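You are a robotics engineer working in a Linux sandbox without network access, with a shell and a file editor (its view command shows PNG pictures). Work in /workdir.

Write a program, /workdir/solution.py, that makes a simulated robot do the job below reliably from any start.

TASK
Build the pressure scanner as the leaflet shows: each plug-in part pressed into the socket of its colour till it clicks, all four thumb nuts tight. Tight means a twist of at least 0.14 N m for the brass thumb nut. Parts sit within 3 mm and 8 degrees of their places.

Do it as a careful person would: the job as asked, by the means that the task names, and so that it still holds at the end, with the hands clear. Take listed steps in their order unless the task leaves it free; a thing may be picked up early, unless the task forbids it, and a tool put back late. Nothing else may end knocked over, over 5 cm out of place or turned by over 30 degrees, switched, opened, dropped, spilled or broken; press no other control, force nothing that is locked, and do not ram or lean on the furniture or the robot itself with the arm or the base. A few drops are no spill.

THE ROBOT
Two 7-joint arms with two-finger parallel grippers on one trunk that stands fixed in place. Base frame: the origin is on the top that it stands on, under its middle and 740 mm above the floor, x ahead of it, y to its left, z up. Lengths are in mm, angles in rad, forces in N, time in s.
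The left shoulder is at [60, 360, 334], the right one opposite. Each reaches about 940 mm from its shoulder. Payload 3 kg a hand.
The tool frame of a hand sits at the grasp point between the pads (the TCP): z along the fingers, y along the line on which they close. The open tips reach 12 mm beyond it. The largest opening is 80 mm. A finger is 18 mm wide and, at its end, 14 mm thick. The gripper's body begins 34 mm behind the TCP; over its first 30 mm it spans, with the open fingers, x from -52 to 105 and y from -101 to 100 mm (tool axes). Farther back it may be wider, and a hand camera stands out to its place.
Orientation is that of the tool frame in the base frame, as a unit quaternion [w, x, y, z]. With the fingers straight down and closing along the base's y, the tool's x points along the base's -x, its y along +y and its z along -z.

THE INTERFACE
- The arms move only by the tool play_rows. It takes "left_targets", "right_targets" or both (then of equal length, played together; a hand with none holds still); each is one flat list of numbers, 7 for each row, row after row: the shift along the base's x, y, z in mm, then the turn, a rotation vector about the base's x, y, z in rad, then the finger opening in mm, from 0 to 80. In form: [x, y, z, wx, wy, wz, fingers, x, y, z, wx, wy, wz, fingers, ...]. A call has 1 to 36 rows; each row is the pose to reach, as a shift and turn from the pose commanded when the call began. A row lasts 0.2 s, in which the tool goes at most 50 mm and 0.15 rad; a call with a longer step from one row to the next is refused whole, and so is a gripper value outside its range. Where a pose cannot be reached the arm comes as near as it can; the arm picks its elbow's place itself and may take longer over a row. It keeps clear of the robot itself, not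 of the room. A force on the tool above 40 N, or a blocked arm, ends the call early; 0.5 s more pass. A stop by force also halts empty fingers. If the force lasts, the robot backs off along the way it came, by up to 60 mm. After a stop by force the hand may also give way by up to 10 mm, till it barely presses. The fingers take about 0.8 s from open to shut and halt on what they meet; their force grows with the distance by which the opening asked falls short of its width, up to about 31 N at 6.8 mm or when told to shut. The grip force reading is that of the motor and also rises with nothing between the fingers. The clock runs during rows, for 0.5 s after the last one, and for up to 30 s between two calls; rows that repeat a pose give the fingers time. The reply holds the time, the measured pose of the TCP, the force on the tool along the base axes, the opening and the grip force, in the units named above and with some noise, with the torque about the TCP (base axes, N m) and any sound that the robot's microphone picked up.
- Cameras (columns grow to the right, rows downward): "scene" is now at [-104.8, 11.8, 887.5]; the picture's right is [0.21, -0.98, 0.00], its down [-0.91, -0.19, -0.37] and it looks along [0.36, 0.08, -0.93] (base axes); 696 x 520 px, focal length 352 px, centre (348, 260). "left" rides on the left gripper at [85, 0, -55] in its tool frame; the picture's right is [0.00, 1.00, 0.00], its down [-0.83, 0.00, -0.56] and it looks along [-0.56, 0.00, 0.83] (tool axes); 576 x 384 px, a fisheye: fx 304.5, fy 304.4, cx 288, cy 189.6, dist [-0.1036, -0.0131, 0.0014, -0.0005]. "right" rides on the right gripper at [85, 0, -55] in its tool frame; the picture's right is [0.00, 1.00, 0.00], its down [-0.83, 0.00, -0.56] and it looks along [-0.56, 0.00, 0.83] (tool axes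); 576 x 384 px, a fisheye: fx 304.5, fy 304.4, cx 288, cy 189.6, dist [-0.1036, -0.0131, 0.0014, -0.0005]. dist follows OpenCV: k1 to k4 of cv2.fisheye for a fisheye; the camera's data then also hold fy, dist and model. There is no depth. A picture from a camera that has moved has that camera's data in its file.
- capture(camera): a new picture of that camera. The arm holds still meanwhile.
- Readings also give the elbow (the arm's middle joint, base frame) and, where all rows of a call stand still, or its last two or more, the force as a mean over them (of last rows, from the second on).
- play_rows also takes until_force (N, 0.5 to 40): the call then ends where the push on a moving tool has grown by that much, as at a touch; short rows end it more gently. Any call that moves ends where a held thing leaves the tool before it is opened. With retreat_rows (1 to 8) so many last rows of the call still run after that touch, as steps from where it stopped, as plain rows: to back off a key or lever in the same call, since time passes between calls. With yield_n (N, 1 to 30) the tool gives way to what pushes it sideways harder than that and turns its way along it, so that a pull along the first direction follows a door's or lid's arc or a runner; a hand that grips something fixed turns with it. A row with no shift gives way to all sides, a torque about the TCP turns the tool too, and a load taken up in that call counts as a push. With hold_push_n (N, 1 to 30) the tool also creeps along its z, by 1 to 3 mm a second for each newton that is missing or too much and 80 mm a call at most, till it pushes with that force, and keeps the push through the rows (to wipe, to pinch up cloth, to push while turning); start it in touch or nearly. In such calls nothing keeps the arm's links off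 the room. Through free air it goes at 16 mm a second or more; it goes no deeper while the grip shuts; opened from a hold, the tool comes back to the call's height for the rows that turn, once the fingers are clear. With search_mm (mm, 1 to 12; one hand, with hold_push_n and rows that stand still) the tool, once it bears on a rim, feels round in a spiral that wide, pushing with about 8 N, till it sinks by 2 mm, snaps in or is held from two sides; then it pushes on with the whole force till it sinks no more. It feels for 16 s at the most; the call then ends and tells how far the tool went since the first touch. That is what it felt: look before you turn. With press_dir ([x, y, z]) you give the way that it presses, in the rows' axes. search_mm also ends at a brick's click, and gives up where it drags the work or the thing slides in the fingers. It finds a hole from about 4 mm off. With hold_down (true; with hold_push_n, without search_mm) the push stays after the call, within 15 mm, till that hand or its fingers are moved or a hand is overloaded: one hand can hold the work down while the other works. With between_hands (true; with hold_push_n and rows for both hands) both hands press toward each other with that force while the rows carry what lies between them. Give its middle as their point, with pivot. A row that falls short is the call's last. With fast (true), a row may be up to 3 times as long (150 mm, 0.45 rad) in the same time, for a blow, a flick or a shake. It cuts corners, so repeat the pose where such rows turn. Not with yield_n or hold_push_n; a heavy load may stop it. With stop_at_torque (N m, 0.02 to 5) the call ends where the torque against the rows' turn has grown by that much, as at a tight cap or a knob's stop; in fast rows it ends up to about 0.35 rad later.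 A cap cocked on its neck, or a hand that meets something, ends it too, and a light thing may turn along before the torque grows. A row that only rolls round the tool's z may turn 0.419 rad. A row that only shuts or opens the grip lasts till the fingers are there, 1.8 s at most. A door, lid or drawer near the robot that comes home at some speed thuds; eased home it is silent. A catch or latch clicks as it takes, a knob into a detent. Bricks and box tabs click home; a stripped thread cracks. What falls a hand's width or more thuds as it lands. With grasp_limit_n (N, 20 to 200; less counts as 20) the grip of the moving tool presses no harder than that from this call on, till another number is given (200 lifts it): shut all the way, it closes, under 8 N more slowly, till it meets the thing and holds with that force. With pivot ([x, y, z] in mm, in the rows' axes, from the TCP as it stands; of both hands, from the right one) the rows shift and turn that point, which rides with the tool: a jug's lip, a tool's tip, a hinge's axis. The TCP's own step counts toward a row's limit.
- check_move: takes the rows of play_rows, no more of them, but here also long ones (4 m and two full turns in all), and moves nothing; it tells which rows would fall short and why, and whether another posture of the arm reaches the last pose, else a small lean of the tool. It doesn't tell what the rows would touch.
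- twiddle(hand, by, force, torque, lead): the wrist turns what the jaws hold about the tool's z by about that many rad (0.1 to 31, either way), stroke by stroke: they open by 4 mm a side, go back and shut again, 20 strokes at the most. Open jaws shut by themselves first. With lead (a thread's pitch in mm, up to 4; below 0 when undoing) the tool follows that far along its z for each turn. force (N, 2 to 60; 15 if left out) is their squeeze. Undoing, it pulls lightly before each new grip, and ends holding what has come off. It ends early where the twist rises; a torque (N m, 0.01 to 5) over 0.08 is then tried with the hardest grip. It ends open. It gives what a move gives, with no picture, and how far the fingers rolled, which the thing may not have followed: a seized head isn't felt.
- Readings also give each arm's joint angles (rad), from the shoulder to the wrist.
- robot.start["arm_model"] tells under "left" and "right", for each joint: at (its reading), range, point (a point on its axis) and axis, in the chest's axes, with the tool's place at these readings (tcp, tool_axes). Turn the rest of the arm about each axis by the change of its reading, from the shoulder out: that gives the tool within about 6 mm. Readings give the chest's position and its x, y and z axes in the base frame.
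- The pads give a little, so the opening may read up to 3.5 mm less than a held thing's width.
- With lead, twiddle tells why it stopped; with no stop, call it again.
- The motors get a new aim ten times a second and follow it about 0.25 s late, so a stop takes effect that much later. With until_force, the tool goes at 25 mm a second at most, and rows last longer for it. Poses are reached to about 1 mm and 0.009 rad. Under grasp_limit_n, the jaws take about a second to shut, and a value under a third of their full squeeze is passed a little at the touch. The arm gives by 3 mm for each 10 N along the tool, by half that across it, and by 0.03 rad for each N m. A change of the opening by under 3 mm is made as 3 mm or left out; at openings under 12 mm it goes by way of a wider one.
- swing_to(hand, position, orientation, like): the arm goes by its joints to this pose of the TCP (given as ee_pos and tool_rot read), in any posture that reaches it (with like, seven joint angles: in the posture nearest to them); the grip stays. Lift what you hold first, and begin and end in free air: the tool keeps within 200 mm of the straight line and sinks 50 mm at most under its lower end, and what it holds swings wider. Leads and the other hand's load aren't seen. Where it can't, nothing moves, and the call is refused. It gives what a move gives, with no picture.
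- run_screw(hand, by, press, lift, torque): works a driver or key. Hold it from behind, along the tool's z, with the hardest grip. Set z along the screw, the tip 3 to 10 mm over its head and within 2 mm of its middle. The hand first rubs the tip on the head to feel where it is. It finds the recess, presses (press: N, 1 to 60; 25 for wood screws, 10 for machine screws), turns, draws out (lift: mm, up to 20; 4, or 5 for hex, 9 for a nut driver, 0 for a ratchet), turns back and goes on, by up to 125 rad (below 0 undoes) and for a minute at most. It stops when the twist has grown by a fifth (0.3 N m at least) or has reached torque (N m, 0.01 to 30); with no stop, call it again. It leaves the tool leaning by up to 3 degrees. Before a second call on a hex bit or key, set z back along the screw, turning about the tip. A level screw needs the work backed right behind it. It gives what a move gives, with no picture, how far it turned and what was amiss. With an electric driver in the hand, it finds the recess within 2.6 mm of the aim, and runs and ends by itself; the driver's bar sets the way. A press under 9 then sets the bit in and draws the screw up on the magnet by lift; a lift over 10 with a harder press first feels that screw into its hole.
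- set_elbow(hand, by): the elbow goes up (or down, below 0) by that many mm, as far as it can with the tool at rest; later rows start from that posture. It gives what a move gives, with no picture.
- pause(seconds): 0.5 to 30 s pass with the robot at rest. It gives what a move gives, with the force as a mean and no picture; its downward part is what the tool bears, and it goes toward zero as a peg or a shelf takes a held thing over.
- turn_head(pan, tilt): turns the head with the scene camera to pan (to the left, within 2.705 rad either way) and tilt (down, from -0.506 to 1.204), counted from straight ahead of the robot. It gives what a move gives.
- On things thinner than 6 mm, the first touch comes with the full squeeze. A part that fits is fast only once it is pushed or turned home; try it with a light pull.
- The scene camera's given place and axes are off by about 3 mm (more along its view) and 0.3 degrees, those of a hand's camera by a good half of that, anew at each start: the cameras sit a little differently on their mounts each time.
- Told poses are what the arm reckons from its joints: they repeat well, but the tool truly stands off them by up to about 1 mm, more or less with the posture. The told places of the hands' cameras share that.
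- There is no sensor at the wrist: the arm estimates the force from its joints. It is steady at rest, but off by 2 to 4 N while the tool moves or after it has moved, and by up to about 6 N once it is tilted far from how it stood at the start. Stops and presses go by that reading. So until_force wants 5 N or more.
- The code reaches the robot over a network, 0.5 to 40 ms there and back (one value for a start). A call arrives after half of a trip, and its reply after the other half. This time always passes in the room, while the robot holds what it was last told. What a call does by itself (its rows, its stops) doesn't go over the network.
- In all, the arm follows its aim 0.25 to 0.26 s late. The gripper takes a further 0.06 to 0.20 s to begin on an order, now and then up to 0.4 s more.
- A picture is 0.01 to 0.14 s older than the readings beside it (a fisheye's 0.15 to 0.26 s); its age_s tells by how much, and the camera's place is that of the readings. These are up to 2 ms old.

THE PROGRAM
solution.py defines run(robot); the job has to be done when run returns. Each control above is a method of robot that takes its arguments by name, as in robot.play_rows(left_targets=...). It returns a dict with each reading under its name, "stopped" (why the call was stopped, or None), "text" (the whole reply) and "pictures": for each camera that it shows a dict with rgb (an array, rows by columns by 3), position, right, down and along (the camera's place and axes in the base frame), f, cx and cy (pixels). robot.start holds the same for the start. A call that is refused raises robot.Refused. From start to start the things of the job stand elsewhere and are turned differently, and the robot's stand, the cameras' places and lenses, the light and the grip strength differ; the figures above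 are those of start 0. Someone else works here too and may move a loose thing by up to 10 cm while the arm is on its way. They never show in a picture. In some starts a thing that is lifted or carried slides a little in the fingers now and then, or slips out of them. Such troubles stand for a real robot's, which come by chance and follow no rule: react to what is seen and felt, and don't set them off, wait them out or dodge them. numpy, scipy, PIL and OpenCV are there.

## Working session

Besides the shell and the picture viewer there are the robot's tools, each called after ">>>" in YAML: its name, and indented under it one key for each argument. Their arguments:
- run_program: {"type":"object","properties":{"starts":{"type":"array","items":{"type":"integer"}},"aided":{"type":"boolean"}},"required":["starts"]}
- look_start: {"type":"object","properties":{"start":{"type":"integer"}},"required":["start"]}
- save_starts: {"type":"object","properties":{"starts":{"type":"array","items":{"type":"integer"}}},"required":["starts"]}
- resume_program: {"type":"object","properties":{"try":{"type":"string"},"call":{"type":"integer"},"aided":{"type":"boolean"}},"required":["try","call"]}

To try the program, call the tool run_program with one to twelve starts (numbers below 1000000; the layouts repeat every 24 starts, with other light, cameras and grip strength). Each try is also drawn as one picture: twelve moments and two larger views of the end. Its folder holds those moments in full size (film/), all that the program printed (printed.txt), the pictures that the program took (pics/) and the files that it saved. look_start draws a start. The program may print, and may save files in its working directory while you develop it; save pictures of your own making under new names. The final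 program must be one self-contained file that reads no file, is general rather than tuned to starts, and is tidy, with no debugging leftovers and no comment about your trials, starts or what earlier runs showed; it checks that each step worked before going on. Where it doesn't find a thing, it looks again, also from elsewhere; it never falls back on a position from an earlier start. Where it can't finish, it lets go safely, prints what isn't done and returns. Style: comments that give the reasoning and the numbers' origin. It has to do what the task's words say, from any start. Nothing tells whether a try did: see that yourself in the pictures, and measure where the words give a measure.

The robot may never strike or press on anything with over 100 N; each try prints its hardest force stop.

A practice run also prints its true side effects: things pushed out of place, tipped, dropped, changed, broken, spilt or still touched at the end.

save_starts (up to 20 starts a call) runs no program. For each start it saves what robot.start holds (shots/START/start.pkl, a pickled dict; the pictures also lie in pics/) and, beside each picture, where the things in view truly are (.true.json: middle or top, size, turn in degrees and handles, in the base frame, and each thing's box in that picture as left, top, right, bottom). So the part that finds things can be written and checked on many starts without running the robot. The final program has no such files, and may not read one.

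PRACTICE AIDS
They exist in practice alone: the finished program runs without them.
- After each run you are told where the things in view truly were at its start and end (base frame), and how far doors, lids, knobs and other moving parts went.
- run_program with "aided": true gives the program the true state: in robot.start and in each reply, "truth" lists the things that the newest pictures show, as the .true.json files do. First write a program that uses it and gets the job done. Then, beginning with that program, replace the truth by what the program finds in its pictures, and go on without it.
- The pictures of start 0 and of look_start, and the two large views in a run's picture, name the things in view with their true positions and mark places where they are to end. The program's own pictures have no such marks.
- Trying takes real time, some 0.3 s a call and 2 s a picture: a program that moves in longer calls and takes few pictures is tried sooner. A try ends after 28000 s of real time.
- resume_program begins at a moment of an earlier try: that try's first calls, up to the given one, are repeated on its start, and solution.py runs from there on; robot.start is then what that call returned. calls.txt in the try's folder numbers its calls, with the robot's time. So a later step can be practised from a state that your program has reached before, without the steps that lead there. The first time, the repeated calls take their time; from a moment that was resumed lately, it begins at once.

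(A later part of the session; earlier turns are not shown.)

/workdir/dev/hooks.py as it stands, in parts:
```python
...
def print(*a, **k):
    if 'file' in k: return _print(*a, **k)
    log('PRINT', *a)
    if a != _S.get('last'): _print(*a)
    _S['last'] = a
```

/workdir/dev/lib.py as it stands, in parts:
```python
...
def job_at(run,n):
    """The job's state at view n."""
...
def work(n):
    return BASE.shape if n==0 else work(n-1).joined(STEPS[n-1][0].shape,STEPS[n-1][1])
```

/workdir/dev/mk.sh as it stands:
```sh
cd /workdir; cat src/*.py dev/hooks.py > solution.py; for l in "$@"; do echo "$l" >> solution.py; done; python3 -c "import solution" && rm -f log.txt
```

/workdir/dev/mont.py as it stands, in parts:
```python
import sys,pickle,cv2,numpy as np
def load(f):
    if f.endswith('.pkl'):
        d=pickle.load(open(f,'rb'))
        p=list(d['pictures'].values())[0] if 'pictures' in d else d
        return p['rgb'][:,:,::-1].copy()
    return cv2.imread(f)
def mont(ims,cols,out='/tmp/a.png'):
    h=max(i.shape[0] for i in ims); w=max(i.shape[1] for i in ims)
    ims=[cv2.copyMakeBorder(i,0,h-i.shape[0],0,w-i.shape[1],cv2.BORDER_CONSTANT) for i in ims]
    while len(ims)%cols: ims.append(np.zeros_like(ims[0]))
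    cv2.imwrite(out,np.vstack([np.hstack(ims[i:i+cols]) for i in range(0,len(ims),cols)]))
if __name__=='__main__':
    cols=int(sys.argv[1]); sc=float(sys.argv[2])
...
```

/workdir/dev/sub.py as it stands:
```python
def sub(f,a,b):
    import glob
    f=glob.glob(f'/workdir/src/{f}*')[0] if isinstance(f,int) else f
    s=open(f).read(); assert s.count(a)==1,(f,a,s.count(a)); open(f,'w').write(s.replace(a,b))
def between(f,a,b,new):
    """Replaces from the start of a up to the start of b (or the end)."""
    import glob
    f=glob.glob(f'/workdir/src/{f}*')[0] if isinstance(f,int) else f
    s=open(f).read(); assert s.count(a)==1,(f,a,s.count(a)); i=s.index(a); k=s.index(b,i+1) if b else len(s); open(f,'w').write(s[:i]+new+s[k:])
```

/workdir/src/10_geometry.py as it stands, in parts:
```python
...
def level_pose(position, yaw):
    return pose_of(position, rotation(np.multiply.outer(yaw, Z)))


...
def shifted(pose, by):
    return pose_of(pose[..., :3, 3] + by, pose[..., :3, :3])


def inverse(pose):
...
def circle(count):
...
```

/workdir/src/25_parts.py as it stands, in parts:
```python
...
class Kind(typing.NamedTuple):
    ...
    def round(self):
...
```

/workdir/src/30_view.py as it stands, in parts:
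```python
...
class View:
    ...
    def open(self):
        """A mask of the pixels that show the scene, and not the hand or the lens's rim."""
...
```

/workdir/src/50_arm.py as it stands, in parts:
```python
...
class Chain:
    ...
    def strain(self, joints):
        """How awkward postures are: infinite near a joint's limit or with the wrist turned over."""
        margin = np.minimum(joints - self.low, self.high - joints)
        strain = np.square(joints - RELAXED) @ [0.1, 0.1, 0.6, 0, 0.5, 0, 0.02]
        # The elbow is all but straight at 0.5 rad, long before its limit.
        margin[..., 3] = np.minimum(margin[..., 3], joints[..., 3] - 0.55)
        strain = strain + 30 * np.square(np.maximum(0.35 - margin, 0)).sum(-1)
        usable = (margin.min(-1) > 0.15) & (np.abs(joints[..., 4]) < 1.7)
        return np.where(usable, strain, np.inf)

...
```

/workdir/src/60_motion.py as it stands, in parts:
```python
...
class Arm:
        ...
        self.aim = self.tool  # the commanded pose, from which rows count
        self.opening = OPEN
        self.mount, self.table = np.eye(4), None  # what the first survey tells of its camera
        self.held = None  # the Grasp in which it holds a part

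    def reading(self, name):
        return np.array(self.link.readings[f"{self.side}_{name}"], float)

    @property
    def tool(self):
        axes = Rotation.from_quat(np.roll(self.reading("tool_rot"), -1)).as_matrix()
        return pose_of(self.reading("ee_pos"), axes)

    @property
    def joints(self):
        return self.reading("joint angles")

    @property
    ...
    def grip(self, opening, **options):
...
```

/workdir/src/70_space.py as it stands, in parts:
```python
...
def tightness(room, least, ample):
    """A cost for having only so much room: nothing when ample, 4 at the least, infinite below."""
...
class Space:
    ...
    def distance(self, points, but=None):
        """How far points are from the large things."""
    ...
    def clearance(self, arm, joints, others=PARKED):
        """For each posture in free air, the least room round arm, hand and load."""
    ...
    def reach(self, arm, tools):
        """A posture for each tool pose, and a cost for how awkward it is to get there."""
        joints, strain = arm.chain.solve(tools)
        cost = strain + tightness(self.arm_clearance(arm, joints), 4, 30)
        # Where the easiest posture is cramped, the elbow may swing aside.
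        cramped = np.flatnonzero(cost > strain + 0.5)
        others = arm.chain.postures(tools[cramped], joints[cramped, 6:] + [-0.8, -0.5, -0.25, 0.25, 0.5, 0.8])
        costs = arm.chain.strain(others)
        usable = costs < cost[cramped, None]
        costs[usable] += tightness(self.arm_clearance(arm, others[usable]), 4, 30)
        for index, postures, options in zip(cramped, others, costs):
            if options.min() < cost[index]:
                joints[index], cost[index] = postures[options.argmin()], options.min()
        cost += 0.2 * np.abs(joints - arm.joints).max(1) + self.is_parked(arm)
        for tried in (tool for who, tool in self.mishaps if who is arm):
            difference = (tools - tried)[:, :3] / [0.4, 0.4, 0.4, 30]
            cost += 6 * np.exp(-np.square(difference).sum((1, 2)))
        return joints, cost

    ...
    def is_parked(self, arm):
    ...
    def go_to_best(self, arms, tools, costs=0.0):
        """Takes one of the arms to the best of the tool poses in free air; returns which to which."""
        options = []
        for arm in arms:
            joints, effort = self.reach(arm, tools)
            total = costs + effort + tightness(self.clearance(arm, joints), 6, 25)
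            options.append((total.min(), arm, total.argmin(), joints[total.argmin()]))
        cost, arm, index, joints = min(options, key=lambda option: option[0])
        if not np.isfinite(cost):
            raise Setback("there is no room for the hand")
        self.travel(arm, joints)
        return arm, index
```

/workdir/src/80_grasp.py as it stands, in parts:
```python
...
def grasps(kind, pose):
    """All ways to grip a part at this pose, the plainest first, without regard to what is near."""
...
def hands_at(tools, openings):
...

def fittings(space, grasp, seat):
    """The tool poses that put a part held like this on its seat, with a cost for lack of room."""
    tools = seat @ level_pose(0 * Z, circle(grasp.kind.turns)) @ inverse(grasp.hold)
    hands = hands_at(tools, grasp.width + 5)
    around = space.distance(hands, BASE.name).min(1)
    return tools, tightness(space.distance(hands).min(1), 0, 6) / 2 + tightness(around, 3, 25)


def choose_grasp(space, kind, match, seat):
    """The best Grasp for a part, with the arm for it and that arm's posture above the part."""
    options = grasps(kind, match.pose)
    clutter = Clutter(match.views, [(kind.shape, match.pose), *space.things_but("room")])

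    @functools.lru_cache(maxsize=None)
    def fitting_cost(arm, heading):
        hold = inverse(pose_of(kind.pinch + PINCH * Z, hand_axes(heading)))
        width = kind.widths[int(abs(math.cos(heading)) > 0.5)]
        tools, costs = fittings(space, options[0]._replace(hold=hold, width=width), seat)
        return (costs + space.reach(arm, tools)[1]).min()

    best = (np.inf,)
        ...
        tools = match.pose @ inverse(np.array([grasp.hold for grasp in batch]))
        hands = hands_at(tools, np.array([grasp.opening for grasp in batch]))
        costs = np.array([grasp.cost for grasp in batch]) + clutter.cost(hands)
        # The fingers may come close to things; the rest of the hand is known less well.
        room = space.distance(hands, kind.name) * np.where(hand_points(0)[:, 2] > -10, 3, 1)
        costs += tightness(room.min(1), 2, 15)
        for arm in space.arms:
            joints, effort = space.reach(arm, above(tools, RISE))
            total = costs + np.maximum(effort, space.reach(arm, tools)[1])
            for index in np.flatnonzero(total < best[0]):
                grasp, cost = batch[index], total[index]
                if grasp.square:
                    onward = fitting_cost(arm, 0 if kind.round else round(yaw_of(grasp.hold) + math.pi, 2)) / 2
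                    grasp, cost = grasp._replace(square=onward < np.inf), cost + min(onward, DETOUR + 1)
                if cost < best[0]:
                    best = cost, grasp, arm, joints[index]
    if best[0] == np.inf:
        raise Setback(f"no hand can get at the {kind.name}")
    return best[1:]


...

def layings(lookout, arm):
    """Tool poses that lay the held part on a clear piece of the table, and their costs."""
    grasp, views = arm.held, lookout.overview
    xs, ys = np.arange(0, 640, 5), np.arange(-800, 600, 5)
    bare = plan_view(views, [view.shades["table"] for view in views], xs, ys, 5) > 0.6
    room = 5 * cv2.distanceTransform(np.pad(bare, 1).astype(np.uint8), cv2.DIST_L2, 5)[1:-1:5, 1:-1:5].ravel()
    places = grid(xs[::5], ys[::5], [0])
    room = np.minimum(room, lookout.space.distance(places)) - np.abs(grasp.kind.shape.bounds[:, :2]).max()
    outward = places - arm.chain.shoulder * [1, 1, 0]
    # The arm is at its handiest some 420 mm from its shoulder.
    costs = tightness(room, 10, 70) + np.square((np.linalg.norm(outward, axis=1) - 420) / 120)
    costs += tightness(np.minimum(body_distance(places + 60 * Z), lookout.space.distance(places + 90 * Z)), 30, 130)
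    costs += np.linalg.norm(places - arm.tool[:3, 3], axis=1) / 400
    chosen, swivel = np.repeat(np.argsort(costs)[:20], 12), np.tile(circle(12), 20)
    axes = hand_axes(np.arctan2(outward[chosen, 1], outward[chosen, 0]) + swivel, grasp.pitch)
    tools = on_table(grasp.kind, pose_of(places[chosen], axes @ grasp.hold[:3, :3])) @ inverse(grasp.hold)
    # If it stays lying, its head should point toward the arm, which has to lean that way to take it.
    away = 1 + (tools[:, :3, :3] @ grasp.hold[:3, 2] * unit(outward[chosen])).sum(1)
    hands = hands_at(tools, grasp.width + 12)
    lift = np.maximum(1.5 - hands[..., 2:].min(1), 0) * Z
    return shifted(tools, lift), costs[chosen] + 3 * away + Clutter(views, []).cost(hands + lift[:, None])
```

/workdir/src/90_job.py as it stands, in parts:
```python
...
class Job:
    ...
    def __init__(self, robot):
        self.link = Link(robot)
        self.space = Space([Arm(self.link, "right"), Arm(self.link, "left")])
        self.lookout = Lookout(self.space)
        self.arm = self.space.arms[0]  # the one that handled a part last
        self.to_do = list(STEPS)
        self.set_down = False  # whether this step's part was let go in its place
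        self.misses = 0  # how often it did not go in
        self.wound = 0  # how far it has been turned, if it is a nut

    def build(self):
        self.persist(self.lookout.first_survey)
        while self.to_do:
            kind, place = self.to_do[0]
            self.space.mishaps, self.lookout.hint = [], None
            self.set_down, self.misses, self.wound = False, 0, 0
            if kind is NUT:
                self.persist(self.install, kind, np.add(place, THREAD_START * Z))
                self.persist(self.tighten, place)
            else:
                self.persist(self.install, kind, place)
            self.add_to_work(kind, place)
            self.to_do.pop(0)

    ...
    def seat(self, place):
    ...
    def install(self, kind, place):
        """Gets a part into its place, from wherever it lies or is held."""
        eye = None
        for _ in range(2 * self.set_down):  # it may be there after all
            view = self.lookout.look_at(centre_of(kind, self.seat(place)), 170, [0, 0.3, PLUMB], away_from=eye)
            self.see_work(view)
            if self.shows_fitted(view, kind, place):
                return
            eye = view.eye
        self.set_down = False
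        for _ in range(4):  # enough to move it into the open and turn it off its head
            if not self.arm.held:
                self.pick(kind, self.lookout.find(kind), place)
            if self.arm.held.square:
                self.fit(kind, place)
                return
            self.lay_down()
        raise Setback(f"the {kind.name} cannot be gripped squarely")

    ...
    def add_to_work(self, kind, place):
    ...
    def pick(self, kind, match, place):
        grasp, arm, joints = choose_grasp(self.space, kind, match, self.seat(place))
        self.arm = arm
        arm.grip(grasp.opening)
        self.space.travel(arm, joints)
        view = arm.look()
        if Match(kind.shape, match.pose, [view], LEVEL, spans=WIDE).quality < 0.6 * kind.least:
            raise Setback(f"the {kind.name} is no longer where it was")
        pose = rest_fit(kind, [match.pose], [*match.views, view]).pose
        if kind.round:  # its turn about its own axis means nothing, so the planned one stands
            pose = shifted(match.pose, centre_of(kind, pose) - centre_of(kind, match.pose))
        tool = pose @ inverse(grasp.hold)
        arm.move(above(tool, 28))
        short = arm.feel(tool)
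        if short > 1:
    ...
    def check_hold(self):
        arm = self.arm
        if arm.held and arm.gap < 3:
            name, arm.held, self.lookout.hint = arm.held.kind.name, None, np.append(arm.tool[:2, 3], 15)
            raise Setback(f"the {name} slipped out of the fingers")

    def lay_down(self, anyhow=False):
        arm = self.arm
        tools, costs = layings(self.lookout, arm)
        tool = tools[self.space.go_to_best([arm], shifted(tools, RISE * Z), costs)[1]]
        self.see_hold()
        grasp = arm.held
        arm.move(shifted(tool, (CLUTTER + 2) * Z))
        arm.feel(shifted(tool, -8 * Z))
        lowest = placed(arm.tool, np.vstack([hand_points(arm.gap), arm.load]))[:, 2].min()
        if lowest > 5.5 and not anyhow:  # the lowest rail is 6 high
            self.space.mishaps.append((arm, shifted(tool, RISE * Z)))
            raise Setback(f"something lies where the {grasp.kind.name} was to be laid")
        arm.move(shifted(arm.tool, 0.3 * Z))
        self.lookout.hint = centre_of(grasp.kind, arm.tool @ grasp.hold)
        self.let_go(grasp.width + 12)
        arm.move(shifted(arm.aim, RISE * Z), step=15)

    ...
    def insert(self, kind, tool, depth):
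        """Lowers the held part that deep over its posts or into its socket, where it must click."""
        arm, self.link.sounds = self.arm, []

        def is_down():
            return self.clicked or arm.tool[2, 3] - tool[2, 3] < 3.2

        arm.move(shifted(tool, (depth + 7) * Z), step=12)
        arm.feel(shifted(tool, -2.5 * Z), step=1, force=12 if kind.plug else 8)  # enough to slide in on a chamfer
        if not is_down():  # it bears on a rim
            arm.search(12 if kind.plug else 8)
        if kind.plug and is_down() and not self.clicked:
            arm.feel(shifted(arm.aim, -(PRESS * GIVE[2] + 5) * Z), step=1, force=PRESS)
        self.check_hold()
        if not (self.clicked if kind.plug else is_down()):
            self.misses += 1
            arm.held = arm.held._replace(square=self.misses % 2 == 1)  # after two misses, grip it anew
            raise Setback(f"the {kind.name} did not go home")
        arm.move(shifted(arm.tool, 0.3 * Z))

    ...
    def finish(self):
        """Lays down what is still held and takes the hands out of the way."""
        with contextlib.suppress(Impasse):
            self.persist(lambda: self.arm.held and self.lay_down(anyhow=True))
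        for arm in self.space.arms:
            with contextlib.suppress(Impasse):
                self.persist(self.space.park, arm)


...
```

```bash
cd /workdir; python3 - <<'E'
exec(open('/workdir/dev/sub.py').read())
sub(50,"strain + 30 * np.square","strain + 60 * np.square")
sub(70,"        cost += 0.2 * np.abs(joints - arm.joints).max(1) + self.is_parked(arm)\n","        cost += 0.2 * np.abs(joints - arm.joints).max(1)\n")
sub(70,"            total = costs + effort + tightness(self.clearance(arm, joints), 6, 25)","            total = costs + effort + self.is_parked(arm) + tightness(self.clearance(arm, joints), 6, 25)")
between(80,"def fittings(","def choose_grasp(",'''def over_posts(kind, seat):
    """The shift that lifts a part from its seat clear over the posts; a board's end may dip."""
    return (POST_TOP + 14 + 20 * kind.large - seat[2, 3]) * Z


def fittings(space, grasp, seat, arm=None):
    """The tool poses that put a part held like this on its seat, and their costs for hand and arm."""
    tools = seat @ level_pose(0 * Z, circle(grasp.kind.turns)) @ inverse(grasp.hold)
    hands = hands_at(tools, grasp.width + 5)
    costs = tightness(space.distance(hands).min(1), 0, 6) / 2
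    costs += tightness(space.distance(hands, BASE.name).min(1), 3, 25)
    if arm:
        raised = shifted(tools, over_posts(grasp.kind, seat))
        costs += np.maximum(space.reach(arm, tools)[1], space.reach(arm, raised)[1])
    return tools, costs


''')
sub(80,'''        tools, costs = fittings(space, options[0]._replace(hold=hold, width=width), seat)
        return (costs + space.reach(arm, tools)[1]).min()
''','''        return fittings(space, options[0]._replace(hold=hold, width=width), seat, arm)[1].min()
''')
sub(80,"total = costs + np.maximum(effort, space.reach(arm, tools)[1])","total = costs + np.maximum(effort, space.reach(arm, tools)[1]) + space.is_parked(arm)")
sub(80,'''math.pi, 2)) / 2
                    grasp, cost = grasp._replace(square=onward < np.inf), cost + min(onward, DETOUR + 1)''','''math.pi, 2))
                    grasp, cost = grasp._replace(square=onward < np.inf), cost + min(0.7 * onward, DETOUR + 1)''')
sub(80,'''def layings(lookout, arm):
    """Tool poses that lay the held part on a clear piece of the table, and their costs."""''','''def layings(lookout, arm, taker):
    """Tool poses that lay the held part on a clear piece of the table for the taker, and their costs."""''')
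sub(80,'''    outward = places - arm.chain.shoulder * [1, 1, 0]
    # The arm is at its handiest some 420 mm from its shoulder.
    costs = tightness(room, 10, 70) + np.square((np.linalg.norm(outward, axis=1) - 420) / 120)
''','''    costs = tightness(room, 10, 70)
    for user in (taker, arm):  # an arm is at its handiest some 420 mm from its shoulder
        outward = places - user.chain.shoulder * [1, 1, 0]
        costs += np.square((np.linalg.norm(outward, axis=1) - 420) / 160)
''')
sub(90,"        self.misses = 0  # how often it did not go in\n","        self.tries = 0  # how often fitting it was tried since it was gripped\n")
sub(90,"self.set_down, self.misses, self.wound = False, 0, 0","self.set_down, self.wound = False, 0")
sub(90,'''            if self.arm.held.square:
                self.fit(kind, place)
                return
            self.lay_down()
''','''            if self.arm.held.square and self.tries < 2:
                self.tries += 1
                self.fit(kind, place)
                return
            self.lay_down(self.fitter(kind, place))
''')
sub(90,'''    @property
    def clicked(self):''','''    def fitter(self, kind, place):
        """The arm that is better placed to fit a part; in doubt, the one at work."""
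        grasp = grasps(kind, np.eye(4))[0]
        return min(self.space.arms,
                   key=lambda arm: fittings(self.space, grasp, self.seat(place), arm)[1].min() + (arm is not self.arm))

    @property
    def clicked(self):''')
sub(90,"        self.arm = arm\n        arm.grip(grasp.opening)","        self.arm, self.tries = arm, 0\n        arm.grip(grasp.opening)")
sub(90,"spans=WIDE).quality < 0.6 * kind.least:","spans=WIDE).fit < 0.17:  # in its place it scores from 0.25")
sub(90,"def lay_down(self, anyhow=False):","def lay_down(self, taker, anyhow=False):")
sub(90,"layings(self.lookout, arm)","layings(self.lookout, arm, taker)")
sub(90,"self.lay_down(anyhow=True)","self.lay_down(self.arm, anyhow=True)")
sub(90,'''        arm = self.arm
        rise = (POST_TOP + 14 + 20 * kind.large - place[2]) * Z  # a board's end dips if it swivels
        tools, costs = fittings(self.space, arm.held, self.seat(place))
        tool = tools[np.argmin(costs + self.space.reach(arm, tools)[1])]
''','''        arm, rise = self.arm, over_posts(kind, self.seat(place))
        tools, costs = fittings(self.space, arm.held, self.seat(place), arm)
        tool = tools[costs.argmin()]
''')
sub(90,'''            self.misses += 1
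            arm.held = arm.held._replace(square=self.misses % 2 == 1)  # after two misses, grip it anew
''','')
E
cat > /tmp/t.py <<'E'
exec(open('/workdir/dev/lib.py').read())
j=job_at('031_23',8)
for i,(k,p) in enumerate(STEPS):
    g=grasps(k,np.eye(4))[0]; print(k.name,g.width,[round(fittings(j.space,g,j.seat(p),a)[1].min(),1) for a in j.space.arms],j.fitter(k,p).side); j.add_to_work(k,p)
E
python3 /tmp/t.py
```

```text
sensor board 14 [np.float64(1.0), np.float64(inf)] right
white sensor 18 [np.float64(1.3), np.float64(5.3)] right
blue sensor 18 [np.float64(1.3), np.float64(inf)] right
yellow sensor 18 [np.float64(1.3), np.float64(inf)] right
red sensor 18 [np.float64(1.5), np.float64(inf)] right
spacer 12 [np.float64(0.6), np.float64(inf)] right
spacer 12 [np.float64(0.5), np.float64(1.4)] left
spacer 12 [np.float64(0.6), np.float64(3.2)] right
spacer 12 [np.float64(0.7), np.float64(inf)] right
logger board 20 [np.float64(1.1), np.float64(inf)] right
thumb nut 17.5 [np.float64(0.6), np.float64(inf)] right
thumb nut 17.5 [np.float64(0.5), np.float64(1.4)] left
thumb nut 17.5 [np.float64(0.5), np.float64(3.2)] right
thumb nut 17.5 [np.float64(0.6), np.float64(inf)] right
terminal block 20 [np.float64(1.0), np.float64(4.5)] right
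controller 20 [np.float64(1.1), np.float64(inf)] right
```

```bash
cd /workdir; sh dev/mk.sh "ATTEMPTS=8"
```

```text
(no output)
```

>>> run_program:
  starts: [11,18,20,23,7,2]
  aided: true

```text
start 11: the program ran to its end; ended at 1930 s after 1145 calls; force stops 0; side effects: none; picture: runs/034_start11/film.png
truly, at the start (base frame, mm): scanner base middle [279.0, 128.0, 28.0], turned 6.0 degrees; sensor board middle [125.0, 102.0, 8.0], turned 83.0 degrees; logger board middle [244.0, 280.0, 20.0], turned 17.0 degrees; steel spacer middle [341.0, -18.0, 10.0], turned -67.0 degrees; steel spacer middle [402.0, -66.0, 10.0], turned 153.0 degrees; steel spacer middle [232.0, -71.0, 10.0], turned -41.0 degrees; steel spacer middle [311.0, 20.0, 10.0], turned 102.0 degrees; blue pressure sensor middle [289.0, -305.0, 9.0], turned -178.0 degrees; white pressure sensor middle [309.0, -164.0, 9.0], turned 167.0 degrees; controller module middle [445.0, -334.0, 8.0], turned 178.0 degrees; terminal block middle [389.0, 51.0, 10.0], turned 83.0 degrees; brass thumb nut middle [403.0, 137.0, 6.0], turned -98.0 degrees; brass thumb nut middle [410.0, 327.0, 6.0], turned 50.0 degrees; brass thumb nut middle [302.0, 255.0, 6.0], turned 36.0 degrees; leaflet middle [557.0, 70.0, 133.0], turned -91.0 degrees
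truly, at the end (base frame, mm): scanner base middle [278.0, 119.0, 28.0], turned 8.0 degrees; sensor board middle [278.0, 119.0, 28.0], turned 9.0 degrees; logger board middle [275.0, 134.0, 49.0], turned 9.0 degrees; steel spacer middle [218.0, 102.0, 33.0], turned -58.0 degrees; steel spacer middle [333.0, 168.0, 33.0], turned -166.0 degrees; steel spacer middle [211.0, 149.0, 33.0], turned -32.0 degrees; red pressure sensor middle [236.0, 80.0, 37.0], turned 9.0 degrees; yellow pressure sensor middle [267.0, 85.0, 37.0], turned 8.0 degrees; blue pressure sensor middle [299.0, 90.0, 37.0], turned -171.0 degrees; white pressure sensor middle [331.0, 94.0, 37.0], turned -172.0 degrees; controller module middle [259.0, 132.0, 58.0], turned -172.0 degrees; terminal block middle [298.0, 138.0, 60.0], turned -171.0 degrees; brass thumb nut middle [340.0, 120.0, 51.0], turned -125.0 degrees; brass thumb nut middle [217.0, 102.0, 51.0], turned -17.0 degrees; brass thumb nut middle [210.0, 150.0, 51.0], turned -22.0 degrees; brass thumb nut middle [333.0, 168.0, 51.0], turned 2.0 degrees
Trying again: the arm was stopped on its way.
Trying again: the blue sensor cannot be gripped squarely.
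Trying again: the blue sensor has shifted in the fingers.
Trying again: the blue sensor cannot be gripped squarely.
Trying again: something lies where the blue sensor was to be laid.
Trying again: the controller did not go home.
The pressure scanner is built.

start 18: the program ran to its end; ended at 1465 s after 854 calls; force stops 0; side effects: none; picture: runs/034_start18/film.png
truly, at the start (base frame, mm): scanner base middle [315.0, 128.0, 28.0], turned -73.0 degrees; sensor board middle [167.0, 139.0, 8.0], turned -99.0 degrees; logger board middle [407.0, 353.0, 15.0], turned -89.0 degrees; steel spacer middle [321.0, 17.0, 10.0], turned -64.0 degrees; steel spacer middle [448.0, -14.0, 10.0], turned 35.0 degrees; steel spacer middle [120.0, -80.0, 10.0], turned -162.0 degrees; steel spacer middle [298.0, -207.0, 10.0], turned -17.0 degrees; red pressure sensor middle [164.0, -145.0, 12.0], turned 171.0 degrees; yellow pressure sensor middle [284.0, 11.0, 12.0], turned -54.0 degrees; blue pressure sensor middle [241.0, 12.0, 12.0], turned 11.0 degrees; white pressure sensor middle [310.0, -57.0, 9.0], turned 99.0 degrees; controller module middle [149.0, -22.0, 8.0], turned 151.0 degrees; terminal block middle [448.0, 115.0, 10.0], turned -103.0 degrees; brass thumb nut middle [263.0, 260.0, 6.0], turned 25.0 degrees; brass thumb nut middle [155.0, 244.0, 6.0], turned -5.0 degrees; brass thumb nut middle [201.0, 265.0, 6.0], turned -155.0 degrees
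truly, at the end (base frame, mm): scanner base middle [316.0, 129.0, 28.0], turned -73.0 degrees; sensor board middle [317.0, 129.0, 28.0], turned -73.0 degrees; logger board middle [332.0, 134.0, 49.0], turned -73.0 degrees; steel spacer middle [326.0, 67.0, 33.0], turned 0.0 degrees; steel spacer middle [372.0, 81.0, 33.0], turned -7.0 degrees; red pressure sensor middle [272.0, 165.0, 37.0], turned -73.0 degrees; yellow pressure sensor middle [282.0, 135.0, 37.0], turned -73.0 degrees; blue pressure sensor middle [291.0, 104.0, 37.0], turned -73.0 degrees; white pressure sensor middle [300.0, 73.0, 37.0], turned 107.0 degrees; controller module middle [327.0, 150.0, 58.0], turned -73.0 degrees; terminal block middle [339.0, 111.0, 60.0], turned -73.0 degrees; brass thumb nut middle [336.0, 200.0, 51.0], turned -14.0 degrees; brass thumb nut middle [290.0, 186.0, 51.0], turned -36.0 degrees; brass thumb nut middle [372.0, 81.0, 51.0], turned 128.0 degrees; brass thumb nut middle [327.0, 67.0, 51.0], turned 144.0 degrees
Trying again: the spacer is no longer where it was.
Trying again: the arm was stopped on its way.
Trying again: the controller did not go home.
The pressure scanner is built.

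start 20: the program ran to its end; ended at 1994 s after 1156 calls; force stops 0; side effects: none; picture: runs/034_start20/film.png
truly, at the start (base frame, mm): scanner base middle [261.0, 69.0, 28.0], turned -101.0 degrees; sensor board middle [233.0, 371.0, 17.0], turned -80.0 degrees; logger board middle [470.0, 365.0, 6.0], turned 30.0 degrees; steel spacer middle [142.0, -94.0, 10.0], turned -96.0 degrees; steel spacer middle [393.0, 30.0, 10.0], turned 57.0 degrees; steel spacer middle [95.0, 53.0, 10.0], turned -30.0 degrees; steel spacer middle [418.0, -26.0, 10.0], turned 30.0 degrees; red pressure sensor middle [467.0, -242.0, 12.0], turned -169.0 degrees; yellow pressure sensor middle [356.0, -154.0, 18.0], turned -15.0 degrees; white pressure sensor middle [367.0, -33.0, 12.0], turned -143.0 degrees; controller module middle [130.0, -239.0, 8.0], turned 112.0 degrees; terminal block middle [409.0, -135.0, 10.0], turned -62.0 degrees; brass thumb nut middle [105.0, 111.0, 6.0], turned -46.0 degrees; brass thumb nut middle [156.0, 267.0, 6.0], turned 132.0 degrees; brass thumb nut middle [371.0, 131.0, 6.0], turned -90.0 degrees; brass thumb nut middle [408.0, 165.0, 6.0], turned -84.0 degrees
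truly, at the end (base frame, mm): scanner base middle [262.0, 64.0, 28.0], turned -100.0 degrees; sensor board middle [262.0, 64.0, 28.0], turned -100.0 degrees; logger board middle [278.0, 62.0, 49.0], turned -100.0 degrees; steel spacer middle [291.0, -4.0, 33.0], turned -76.0 degrees; steel spacer middle [243.0, 4.0, 33.0], turned -114.0 degrees; red pressure sensor middle [238.0, 116.0, 37.0], turned -100.0 degrees; yellow pressure sensor middle [233.0, 85.0, 37.0], turned 81.0 degrees; blue pressure sensor middle [227.0, 53.0, 37.0], turned -100.0 degrees; white pressure sensor middle [222.0, 22.0, 37.0], turned -99.0 degrees; controller module middle [280.0, 78.0, 58.0], turned -99.0 degrees; terminal block middle [274.0, 38.0, 60.0], turned -100.0 degrees; brass thumb nut middle [265.0, 127.0, 51.0], turned -88.0 degrees; brass thumb nut middle [290.0, -4.0, 51.0], turned 161.0 degrees; brass thumb nut middle [312.0, 118.0, 51.0], turned -134.0 degrees; brass thumb nut middle [243.0, 5.0, 51.0], turned -68.0 degrees; tail fin middle [285.0, 713.0, 40.0], turned -90.0 degrees
Trying again: the fingers did not get down round the sensor board.
Trying again: the arm was stopped on its way.
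Trying again: something lies where the sensor board was to be laid.
Trying again: something lies where the controller was to be laid.
Trying again: the controller has shifted in the fingers.
Trying again: the controller cannot be gripped squarely.
The pressure scanner is built.

start 23: the program ran to its end; ended at 1604 s after 919 calls; force stops 0; side effects: none; picture: runs/034_start23/film.png
truly, at the start (base frame, mm): scanner base middle [269.0, 154.0, 28.0], turned -87.0 degrees; sensor board middle [67.0, 181.0, 16.0], turned 148.0 degrees; logger board middle [301.0, 350.0, 20.0], turned -115.0 degrees; steel spacer middle [406.0, -199.0, 10.0], turned 60.0 degrees; steel spacer middle [338.0, -112.0, 10.0], turned 23.0 degrees; red pressure sensor middle [197.0, 12.0, 9.0], turned -63.0 degrees; yellow pressure sensor middle [109.0, -181.0, 12.0], turned 67.0 degrees; blue pressure sensor middle [347.0, -13.0, 12.0], turned 168.0 degrees; controller module middle [381.0, -112.0, 8.0], turned -81.0 degrees; terminal block middle [245.0, -227.0, 10.0], turned -117.0 degrees; brass thumb nut middle [360.0, 147.0, 6.0], turned -153.0 degrees; brass thumb nut middle [148.0, 38.0, 6.0], turned 115.0 degrees; brass thumb nut middle [256.0, 13.0, 6.0], turned 119.0 degrees; leaflet middle [529.0, 91.0, 133.0], turned -92.0 degrees
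truly, at the end (base frame, mm): scanner base middle [265.0, 152.0, 28.0], turned -87.0 degrees; sensor board middle [265.0, 152.0, 28.0], turned -87.0 degrees; logger board middle [281.0, 154.0, 49.0], turned -87.0 degrees; steel spacer middle [309.0, 93.0, 33.0], turned 63.0 degrees; red pressure sensor middle [230.0, 199.0, 37.0], turned 93.0 degrees; yellow pressure sensor middle [232.0, 167.0, 37.0], turned 93.0 degrees; blue pressure sensor middle [234.0, 135.0, 37.0], turned 93.0 degrees; white pressure sensor middle [235.0, 103.0, 37.0], turned 93.0 degrees; controller module middle [280.0, 170.0, 58.0], turned -87.0 degrees; terminal block middle [282.0, 130.0, 60.0], turned -86.0 degrees; brass thumb nut middle [302.0, 216.0, 51.0], turned -170.0 degrees; brass thumb nut middle [254.0, 214.0, 51.0], turned 33.0 degrees; brass thumb nut middle [260.0, 90.0, 51.0], turned 91.0 degrees; brass thumb nut middle [308.0, 92.0, 51.0], turned 39.0 degrees
Trying again: there is no free way for the arm.
Trying again: the yellow sensor is no longer where it was.
Trying again: the spacer is no longer where it was.
Trying again: there is no free way for the arm.
The pressure scanner is built.

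start 7: the program ran to its end; ended at 1361 s after 804 calls; force stops 0; side effects: none; picture: runs/034_start7/film.png
truly, at the start (base frame, mm): scanner base middle [265.0, 48.0, 28.0], turned 100.0 degrees; sensor board middle [203.0, 215.0, 21.0], turned 17.0 degrees; logger board middle [385.0, 260.0, 20.0], turned -79.0 degrees; steel spacer middle [168.0, -169.0, 10.0], turned -109.0 degrees; steel spacer middle [352.0, -217.0, 16.0], turned -99.0 degrees; steel spacer middle [118.0, -147.0, 10.0], turned 15.0 degrees; steel spacer middle [203.0, -75.0, 10.0], turned 122.0 degrees; red pressure sensor middle [417.0, -331.0, 12.0], turned 80.0 degrees; yellow pressure sensor middle [308.0, -312.0, 12.0], turned 105.0 degrees; blue pressure sensor middle [112.0, -75.0, 12.0], turned -43.0 degrees; white pressure sensor middle [154.0, -210.0, 12.0], turned 103.0 degrees; controller module middle [406.0, -121.0, 8.0], turned 17.0 degrees; terminal block middle [94.0, -34.0, 10.0], turned 44.0 degrees; brass thumb nut middle [437.0, 51.0, 6.0], turned 121.0 degrees; brass thumb nut middle [404.0, -24.0, 6.0], turned 72.0 degrees; brass thumb nut middle [122.0, 83.0, 6.0], turned -44.0 degrees
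truly, at the end (base frame, mm): scanner base middle [265.0, 44.0, 28.0], turned 100.0 degrees; sensor board middle [265.0, 44.0, 28.0], turned 100.0 degrees; logger board middle [249.0, 41.0, 49.0], turned 100.0 degrees; steel spacer middle [236.0, -24.0, 33.0], turned -101.0 degrees; steel spacer middle [283.0, -15.0, 33.0], turned -162.0 degrees; steel spacer middle [215.0, 98.0, 33.0], turned 129.0 degrees; steel spacer middle [262.0, 107.0, 33.0], turned 48.0 degrees; red pressure sensor middle [305.0, 3.0, 37.0], turned 100.0 degrees; yellow pressure sensor middle [300.0, 34.0, 37.0], turned 100.0 degrees; blue pressure sensor middle [294.0, 66.0, 37.0], turned 100.0 degrees; white pressure sensor middle [288.0, 97.0, 37.0], turned 100.0 degrees; controller module middle [252.0, 25.0, 58.0], turned 100.0 degrees; terminal block middle [245.0, 64.0, 60.0], turned 100.0 degrees; brass thumb nut middle [283.0, -16.0, 51.0], turned 26.0 degrees; brass thumb nut middle [214.0, 98.0, 51.0], turned 137.0 degrees; brass thumb nut middle [262.0, 107.0, 51.0], turned 47.0 degrees
Trying again: there is no free way for the arm.
Trying again: something lies where the terminal block was to be laid.
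The pressure scanner is built.

start 2: the program ran to its end; ended at 579 s after 313 calls; force stops 0; side effects: none; picture: runs/034_start2/film.png
truly, at the start (base frame, mm): scanner base middle [280.0, -84.0, 28.0], turned -90.0 degrees; sensor board middle [141.0, 153.0, 15.0], turned 27.0 degrees; logger board middle [375.0, 170.0, 20.0], turned -91.0 degrees; steel spacer middle [103.0, 24.0, 10.0], turned 107.0 degrees; steel spacer middle [293.0, -402.0, 10.0], turned -28.0 degrees; steel spacer middle [178.0, -51.0, 10.0], turned -179.0 degrees; steel spacer middle [100.0, -144.0, 10.0], turned 180.0 degrees; red pressure sensor middle [309.0, -368.0, 9.0], turned -45.0 degrees; yellow pressure sensor middle [373.0, -448.0, 12.0], turned -171.0 degrees; blue pressure sensor middle [374.0, 49.0, 12.0], turned -100.0 degrees; white pressure sensor middle [367.0, -155.0, 12.0], turned -138.0 degrees; controller module middle [424.0, -261.0, 8.0], turned -73.0 degrees; terminal block middle [320.0, -219.0, 8.0], turned 165.0 degrees; brass thumb nut middle [313.0, 139.0, 6.0], turned -77.0 degrees; brass thumb nut middle [155.0, -167.0, 6.0], turned -76.0 degrees; brass thumb nut middle [153.0, -265.0, 6.0], turned 60.0 degrees
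truly, at the end (base frame, mm): scanner base middle [280.0, -84.0, 28.0], turned -90.0 degrees; sensor board middle [281.0, -84.0, 29.0], turned -90.0 degrees; logger board middle [375.0, 170.0, 20.0], turned -91.0 degrees; steel spacer middle [103.0, 24.0, 10.0], turned 107.0 degrees; steel spacer middle [320.0, -21.0, 33.0], turned 20.0 degrees; steel spacer middle [178.0, -51.0, 10.0], turned -179.0 degrees; steel spacer middle [100.0, -144.0, 10.0], turned 180.0 degrees; red pressure sensor middle [249.0, -36.0, 37.0], turned -90.0 degrees; yellow pressure sensor middle [249.0, -68.0, 37.0], turned -90.0 degrees; blue pressure sensor middle [249.0, -100.0, 37.0], turned -89.0 degrees; white pressure sensor middle [249.0, -132.0, 37.0], turned -90.0 degrees; controller module middle [424.0, -261.0, 8.0], turned -73.0 degrees; terminal block middle [320.0, -219.0, 8.0], turned 165.0 degrees; brass thumb nut middle [313.0, 139.0, 6.0], turned -77.0 degrees; brass thumb nut middle [155.0, -167.0, 6.0], turned -76.0 degrees; brass thumb nut middle [153.0, -265.0, 6.0], turned 60.0 degrees
Trying again: the spacer is no longer where it was.
Stopped, as there were too many setbacks. Not done: spacer, spacer, spacer, logger board, thumb nut, thumb nut, thumb nut, thumb nut, terminal block, controller.
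```

```bash
cd /workdir; dev/lg 034 -g 'TIGHT' | cut -c1-100; dev/lg 034_2 235 290 | cut -c1-150; dev/lg 034_11 90 480 -g 'fit .*\[\d+, \d+\] |GRASP|!! [^c]|hold|DONE' | cut -c1-150 | head -60
```

```text
7:c438 TIGHT 33:-F27 38:TF28 [404.0, -24.0, 6.0]
7:c527 TIGHT 33:-F25 38:TF26 [214.0, 100.0, 51.0]
7:c620 TIGHT 33:-F25 38:TF29 [262.0, 108.0, 51.0]
7:c717 TIGHT 33:-F25 38:TF29 [284.0, -15.0, 51.0]
11:c776 TIGHT 33:-F28 38:TF28 [211.0, 158.0, 51.0]
11:c862 TIGHT 33:-F28 38:TF28 [403.0, 137.0, 6.0]
11:c951 TIGHT 33:-F28 38:TF28 [341.0, 123.0, 51.0]
11:c1046 TIGHT 33:-F28 38:TF28 [218.0, 106.0, 51.0]
18:c430 TIGHT 33:-F24 38:TF24 [335.0, 199.0, 51.0]
18:c545 TIGHT 33:-F24 38:TF24 [374.0, 81.0, 51.0]
18:c638 TIGHT 33:-F24 38:TF24 [373.0, 81.0, 51.0]
18:c757 TIGHT 33:-F24 38:TF24 [291.0, 186.0, 51.0]
20:c451 TIGHT 33:-F27 38:TF28 [311.0, 121.0, 51.0]
20:c569 TIGHT 33:-F27 38:TF27 [289.0, -2.0, 51.0]
20:c665 TIGHT 33:-F27 38:TF27 [290.0, -2.0, 51.0]
20:c753 TIGHT 33:-F27 38:TF27 [264.0, 127.0, 51.0]
23:c525 TIGHT 33:-F28 38:TF29 [304.0, 218.0, 51.0]
23:c638 TIGHT 33:-F26 38:TF27 [310.0, 94.0, 51.0]
23:c733 TIGHT 33:-F26 38:TF27 [261.0, 90.0, 51.0]
23:c821 TIGHT 33:-F28 38:TF25 [254.0, 214.0, 51.0]
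c236 grip 10.8 35.4 f0.62 e0.62 c1.00 [0.4 -0. -0. ]
c240 hold f0.91 e0.91 c0.99 [-0. 0. -0.] 0 | slid f0.91 e0.91 c0.99 [-0.1 0. 0.1] 0 TRUE [-0. 0.5 0.3] tilt 0
c240 work f0.49 e0.61 c0.61 [281.3 -84.1 -0.4] yaw -90 tilt 0.2 ERR [1.2 -0.1 -1.4] tilt 0
c241 insert at [321.1 -21.7 41.5] yaw -90 tilt 180.0
c243 . play_ r [320.4 -21. 41.3] F [-2.3 -0.8 1.3] gap 10.8 {'until_force': 8} STOP touch
c244 INSERTED off [-0.6 0.6 -0.2]
c247 seated f0.49 e0.50 c0.95 [-0.1 0.5 1.1] yaw -0 tilt 0.9
c247 DONE spacer
c247 STEP 6 spacer (62, 40, 23)
c252 fit spacer [66, 67] q0.74 e0.74 c1.00 [103.1 24.4 0. ] yaw -0 tilt 0.0 ERR [0.1 0.4 0. ] tilt 0
c252 GRASP right cost 0.0 square True lay 0.00 open 20.0 [103.1 24.4 18. ] yaw -135 tilt 180.0 room [11.4]
c256 !! pick Setback the spacer is no longer where it was
c256 STEP 6 spacer (62, 40, 23)
c260 fit spacer [69, 70] q0.71 e0.71 c1.00 [103.2 24.5 0. ] yaw -0 tilt 0.0 ERR [0.2 0.5 0. ] tilt 0
c260 GRASP right cost 0.0 square True lay 0.00 open 20.0 [103.2 24.5 18. ] yaw -135 tilt 180.0 room [11.5]
c264 !! pick Setback the spacer is no longer where it was
c264 STEP 6 spacer (62, 40, 23)
c268 fit spacer [72, 73] q0.75 e0.75 c1.00 [103.3 24.4 0. ] yaw 0 tilt 0.0 ERR [0.3 0.4 0. ] tilt 0
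c268 GRASP right cost 0.0 square True lay 0.00 open 20.0 [103.3 24.4 18. ] yaw -135 tilt 180.0 room [11.4]
c272 !! pick Setback the spacer is no longer where it was
c272 STEP 6 spacer (62, 40, 23)
c276 fit spacer [75, 76] q0.73 e0.73 c1.00 [103.3 24.6 0. ] yaw -0 tilt 0.0 ERR [0.3 0.6 0. ] tilt 0
c276 GRASP right cost 0.0 square True lay 0.00 open 20.0 [103.3 24.6 18. ] yaw -135 tilt 180.0 room [11.7]
c280 !! pick Setback the spacer is no longer where it was
c280 STEP 6 spacer (62, 40, 23)
c284 fit spacer [78, 79] q0.71 e0.71 c1.00 [103.3 24.6 0. ] yaw -0 tilt 0.0 ERR [0.3 0.6 0. ] tilt 0
c284 GRASP right cost 0.0 square True lay 0.00 open 20.0 [103.3 24.6 18. ] yaw -135 tilt 180.0 room [11.6]
c288 !! pick Setback the spacer is no longer where it was
c288 STEP 6 spacer (62, 40, 23)
c93 hold f0.48 e0.60 c0.57 [0. 0. 0.] -1 | slid f0.49 e0.62 c0.58 [-0.3 0. 0.3] -1 TRUE [1.7 -0.5 -1.3] tilt 1
c101 DONE white sensor
c105 fit blue sensor [29, 30] q0.34 e0.55 c0.62 [290.3 -291.3 8.9] yaw 2 tilt 90.0 ERR [1.6 1.5 -0.1] tilt 90
c105 GRASP left cost 12.0 square False lay 0.00 open 26.0 [290.6 -304.8 14.9] yaw 92 tilt 180.0 room [19.6]
c116 hold f0.39 e0.43 c0.80 [0.1 -0. 0. ] -0 | slid f0.39 e0.43 c0.80 [-0.1 -0. 0.1] -0 TRUE [-0.4 1.7 -1.3] tilt 90
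c126 fit blue sensor [34, 35] q0.34 e0.58 c0.58 [251.4 1. 8.9] yaw -152 tilt 90.0 ERR [1.7 0.9 -0.1] tilt 90
c126 GRASP left cost 12.0 square False lay -0.00 open 26.0 [245.1 13. 14.9] yaw 118 tilt 180.0 room [55.6]
c136 hold f0.41 e0.49 c0.69 [-0. -0.1 0. ] -1 | slid f0.43 e0.47 c0.80 [-0. -0.1 -0.2] 2 TRUE [0.9 -1.8 -0.7] tilt 90
c145 fit blue sensor [39, 40] q0.29 e0.54 c0.54 [251.2 0.5 8.9] yaw -152 tilt 90.0 ERR [1.5 0.3 -0.1] tilt 90
c145 GRASP left cost 12.0 square False lay -0.00 open 26.0 [244.9 12.4 14.9] yaw 118 tilt 180.0 room [55.9]
c155 hold f0.43 e0.52 c0.67 [-0.1 -0. 0. ] -0 | slid f0.50 e0.56 c0.78 [0. -0. -0.3] 4 TRUE [0.1 -1.1 -0.5] tilt 90
c164 fit blue sensor [44, 45] q0.33 e0.58 c0.57 [251.8 0.1 8.9] yaw -153 tilt 90.0 ERR [1.2 -0.1 -0.1] tilt 90
c164 GRASP left cost 12.0 square False lay -0.00 open 26.0 [245.6 12. 14.9] yaw 117 tilt 180.0 room [55.7]
c174 hold f0.42 e0.50 c0.69 [-0. 0. 0.] -1 | slid f0.44 e0.50 c0.78 [-0. 0. -0.2] 3 TRUE [1. -1.3 -0.7] tilt 90
c179 !! install Setback the blue sensor cannot be gripped squarely
c183 fit blue sensor [49, 50] q0.33 e0.56 c0.59 [252. 0.7 8.9] yaw -151 tilt 90.0 ERR [1.2 0.4 -0.1] tilt 90
c183 GRASP left cost 12.0 square False lay -0.00 open 26.0 [245.6 12.5 14.9] yaw 119 tilt 180.0 room [55.8]
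c193 hold f0.42 e0.50 c0.68 [-0.1 -0.1 0. ] -1 | slid f0.44 e0.50 c0.76 [-0. -0. -0.3] 3 TRUE [0.4 -1.8 -0.8] tilt 90
c202 fit blue sensor [54, 55] q0.35 e0.57 c0.60 [252. 0.1 8.9] yaw -152 tilt 90.0 ERR [1.2 -0.1 -0.1] tilt 90
c202 GRASP left cost 12.0 square False lay -0.00 open 26.0 [245.6 12. 14.9] yaw 118 tilt 180.0 room [55.9]
c212 hold f0.44 e0.52 c0.67 [-0.2 -0. 0. ] -1 | slid f0.47 e0.53 c0.76 [-0. 0. -0.3] 3 TRUE [1. -1.8 -0.9] tilt 90
c221 fit blue sensor [59, 60] q0.33 e0.56 c0.58 [251.2 0.8 8.9] yaw -152 tilt 90.0 ERR [1.4 0.6 -0.1] tilt 90
c221 GRASP left cost 12.0 square False lay -0.00 open 26.0 [244.8 12.7 14.9] yaw 118 tilt 180.0 room [55.9]
c231 hold f0.45 e0.52 c0.73 [0.1 -0. 0. ] -1 | slid f0.46 e0.51 c0.80 [0. -0. -0.2] 3 TRUE [1.5 -1.5 -0.8] tilt 90
c240 fit blue sensor [64, 65] q0.32 e0.57 c0.57 [251.2 1.2 8.9] yaw -152 tilt 90.0 ERR [1.5 0. -0.1] tilt 90
c240 GRASP left cost 12.4 square False lay 0.22 open 26.0 [245.5 12. 15.2] yaw 118 tilt 167.4 room [53.1]
c250 hold f0.40 e0.50 c0.61 [-0.1 0.1 0. ] -1 | slid f0.52 e0.68 c0.55 [0.1 0. -0.1] 5 TRUE [1.5 -1.3 -0.8] tilt 90
c250 !! see_hold Setback the blue sensor has shifted in the fingers
c252 hold f0.50 e0.65 c0.55 [0.1 0. -0. ] -0 | slid f0.51 e0.65 c0.55 [0.1 0. -0. ] -0 TRUE [0.9 -1.9 -1.5] tilt 95
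c261 fit blue sensor [70, 71] q0.38 e0.59 c0.63 [252. 0.4 8.9] yaw -152 tilt 90.0 ERR [2.2 0.2 -0.1] tilt 90
c261 GRASP left cost 12.0 square False lay 0.00 open 26.0 [245.6 12.3 14.9] yaw -62 tilt 180.0 room [51.8]
c271 hold f0.37 e0.42 c0.75 [-0.1 -0. 0. ] 1 | slid f0.38 e0.43 c0.74 [-0.1 -0. 0.1] 1 TRUE [-0.5 2. -1.6] tilt 90
c281 fit blue sensor [75, 76] q0.33 e0.58 c0.57 [251.4 0.9 8.9] yaw -152 tilt 90.0 ERR [1.6 0.7 -0.1] tilt 90
c281 GRASP left cost 12.0 square False lay -0.00 open 26.0 [245. 12.8 14.9] yaw 118 tilt 180.0 room [55.8]
c291 hold f0.43 e0.53 c0.64 [-0. 0.1 0. ] -1 | slid f0.45 e0.51 c0.76 [-0. 0.1 -0.2] 4 TRUE [0.1 -1.2 -0.5] tilt 90
c300 fit blue sensor [80, 81] q0.34 e0.59 c0.58 [252. 0.8 8.9] yaw -152 tilt 90.0 ERR [1.2 0.5 -0.1] tilt 90
c300 GRASP left cost 12.0 square False lay -0.00 open 26.0 [245.6 12.6 14.9] yaw 118 tilt 180.0 room [55.7]
c310 hold f0.41 e0.50 c0.63 [-0.1 0. 0. ] -1 | slid f0.46 e0.52 c0.76 [-0. 0.1 -0.3] 3 TRUE [0.9 -0.9 -1. ] tilt 90
c315 !! install Setback the blue sensor cannot be gripped squarely
c319 fit blue sensor [85, 86] q0.34 e0.58 c0.58 [251.8 0.9 8.9] yaw -152 tilt 90.0 ERR [2. 0.7 -0.1] tilt 90
c319 GRASP left cost 12.0 square False lay -0.00 open 26.0 [245.4 12.8 14.9] yaw 118 tilt 180.0 room [55.8]
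c329 hold f0.43 e0.51 c0.67 [0. 0.2 0. ] -1 | slid f0.47 e0.53 c0.80 [-0. 0.1 -0.2] 3 TRUE [0.4 -1.3 -1.6] tilt 90
c338 fit blue sensor [90, 91] q0.30 e0.55 c0.54 [251. 0.8 8.9] yaw -152 tilt 90.0 ERR [1.3 0.7 -0.1] tilt 90
c338 GRASP left cost 12.0 square False lay -0.00 open 26.0 [244.7 12.8 14.9] yaw 118 tilt 180.0 room [55.7]
c348 hold f0.43 e0.51 c0.68 [-0. -0.1 0. ] -1 | slid f0.43 e0.52 c0.67 [0. -0. -0.] -1 TRUE [0.4 -0.8 -0.9] tilt 90
c357 fit blue sensor [95, 96] q0.34 e0.58 c0.59 [251.5 0.5 8.9] yaw -152 tilt 90.0 ERR [1.7 0.4 -0.1] tilt 90
c357 GRASP left cost 12.0 square False lay -0.00 open 26.0 [245.2 12.5 14.9] yaw 118 tilt 180.0 room [55.9]
c367 hold f0.40 e0.49 c0.60 [-0.1 0.1 0. ] -1 | slid f0.44 e0.51 c0.70 [0. 0.1 -0.3] 3 TRUE [-0.3 -1.3 -0.9] tilt 90
c376 fit blue sensor [100, 101] q0.33 e0.57 c0.58 [251.7 -0. 8.9] yaw -152 tilt 90.0 ERR [1. -0.2 -0.1] tilt 90
c376 GRASP left cost 12.0 square False lay -0.00 open 26.0 [245.5 11.9 14.9] yaw 118 tilt 180.0 room [55.7]
c386 hold f0.40 e0.49 c0.62 [-0. 0. 0.] -1 | slid f0.44 e0.51 c0.72 [0. 0. -0.2] 3 TRUE [0.1 -1.3 -0.5] tilt 90
c391 !! install Setback the blue sensor cannot be gripped squarely
c395 fit blue sensor [105, 106] q0.34 e0.57 c0.60 [252.1 0.7 8.9] yaw -152 tilt 90.0 ERR [1.3 0.5 -0.1] tilt 90
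c395 GRASP left cost 12.0 square False lay -0.00 open 26.0 [245.8 12.6 14.9] yaw 118 tilt 180.0 room [55.5]
c405 hold f0.41 e0.50 c0.67 [-0. -0. 0.] -1 | slid f0.45 e0.50 c0.76 [-0. 0. -0.2] 3 TRUE [0.2 -0.8 -0.8] tilt 90
c414 fit blue sensor [110, 111] q0.33 e0.57 c0.57 [252. 0.5 8.9] yaw -152 tilt 90.0 ERR [1.3 0.3 -0.1] tilt 90
c414 GRASP left cost 12.0 square False lay -0.00 open 26.0 [245.7 12.4 14.9] yaw 118 tilt 180.0 room [55.8]
c424 hold f0.42 e0.50 c0.69 [0.1 -0.1 0. ] -1 | slid f0.47 e0.52 c0.80 [-0. -0. -0.1] 3 TRUE [1.2 -0.7 -1.4] tilt 90
c433 fit blue sensor [115, 116] q0.32 e0.56 c0.57 [251.6 1.1 8.9] yaw -152 tilt 90.0 ERR [1.8 -0.1 -0.1] tilt 90
c433 GRASP left cost 12.0 square False lay -0.00 open 26.0 [245.2 13. 14.9] yaw 118 tilt 180.0 room [55.8]
```

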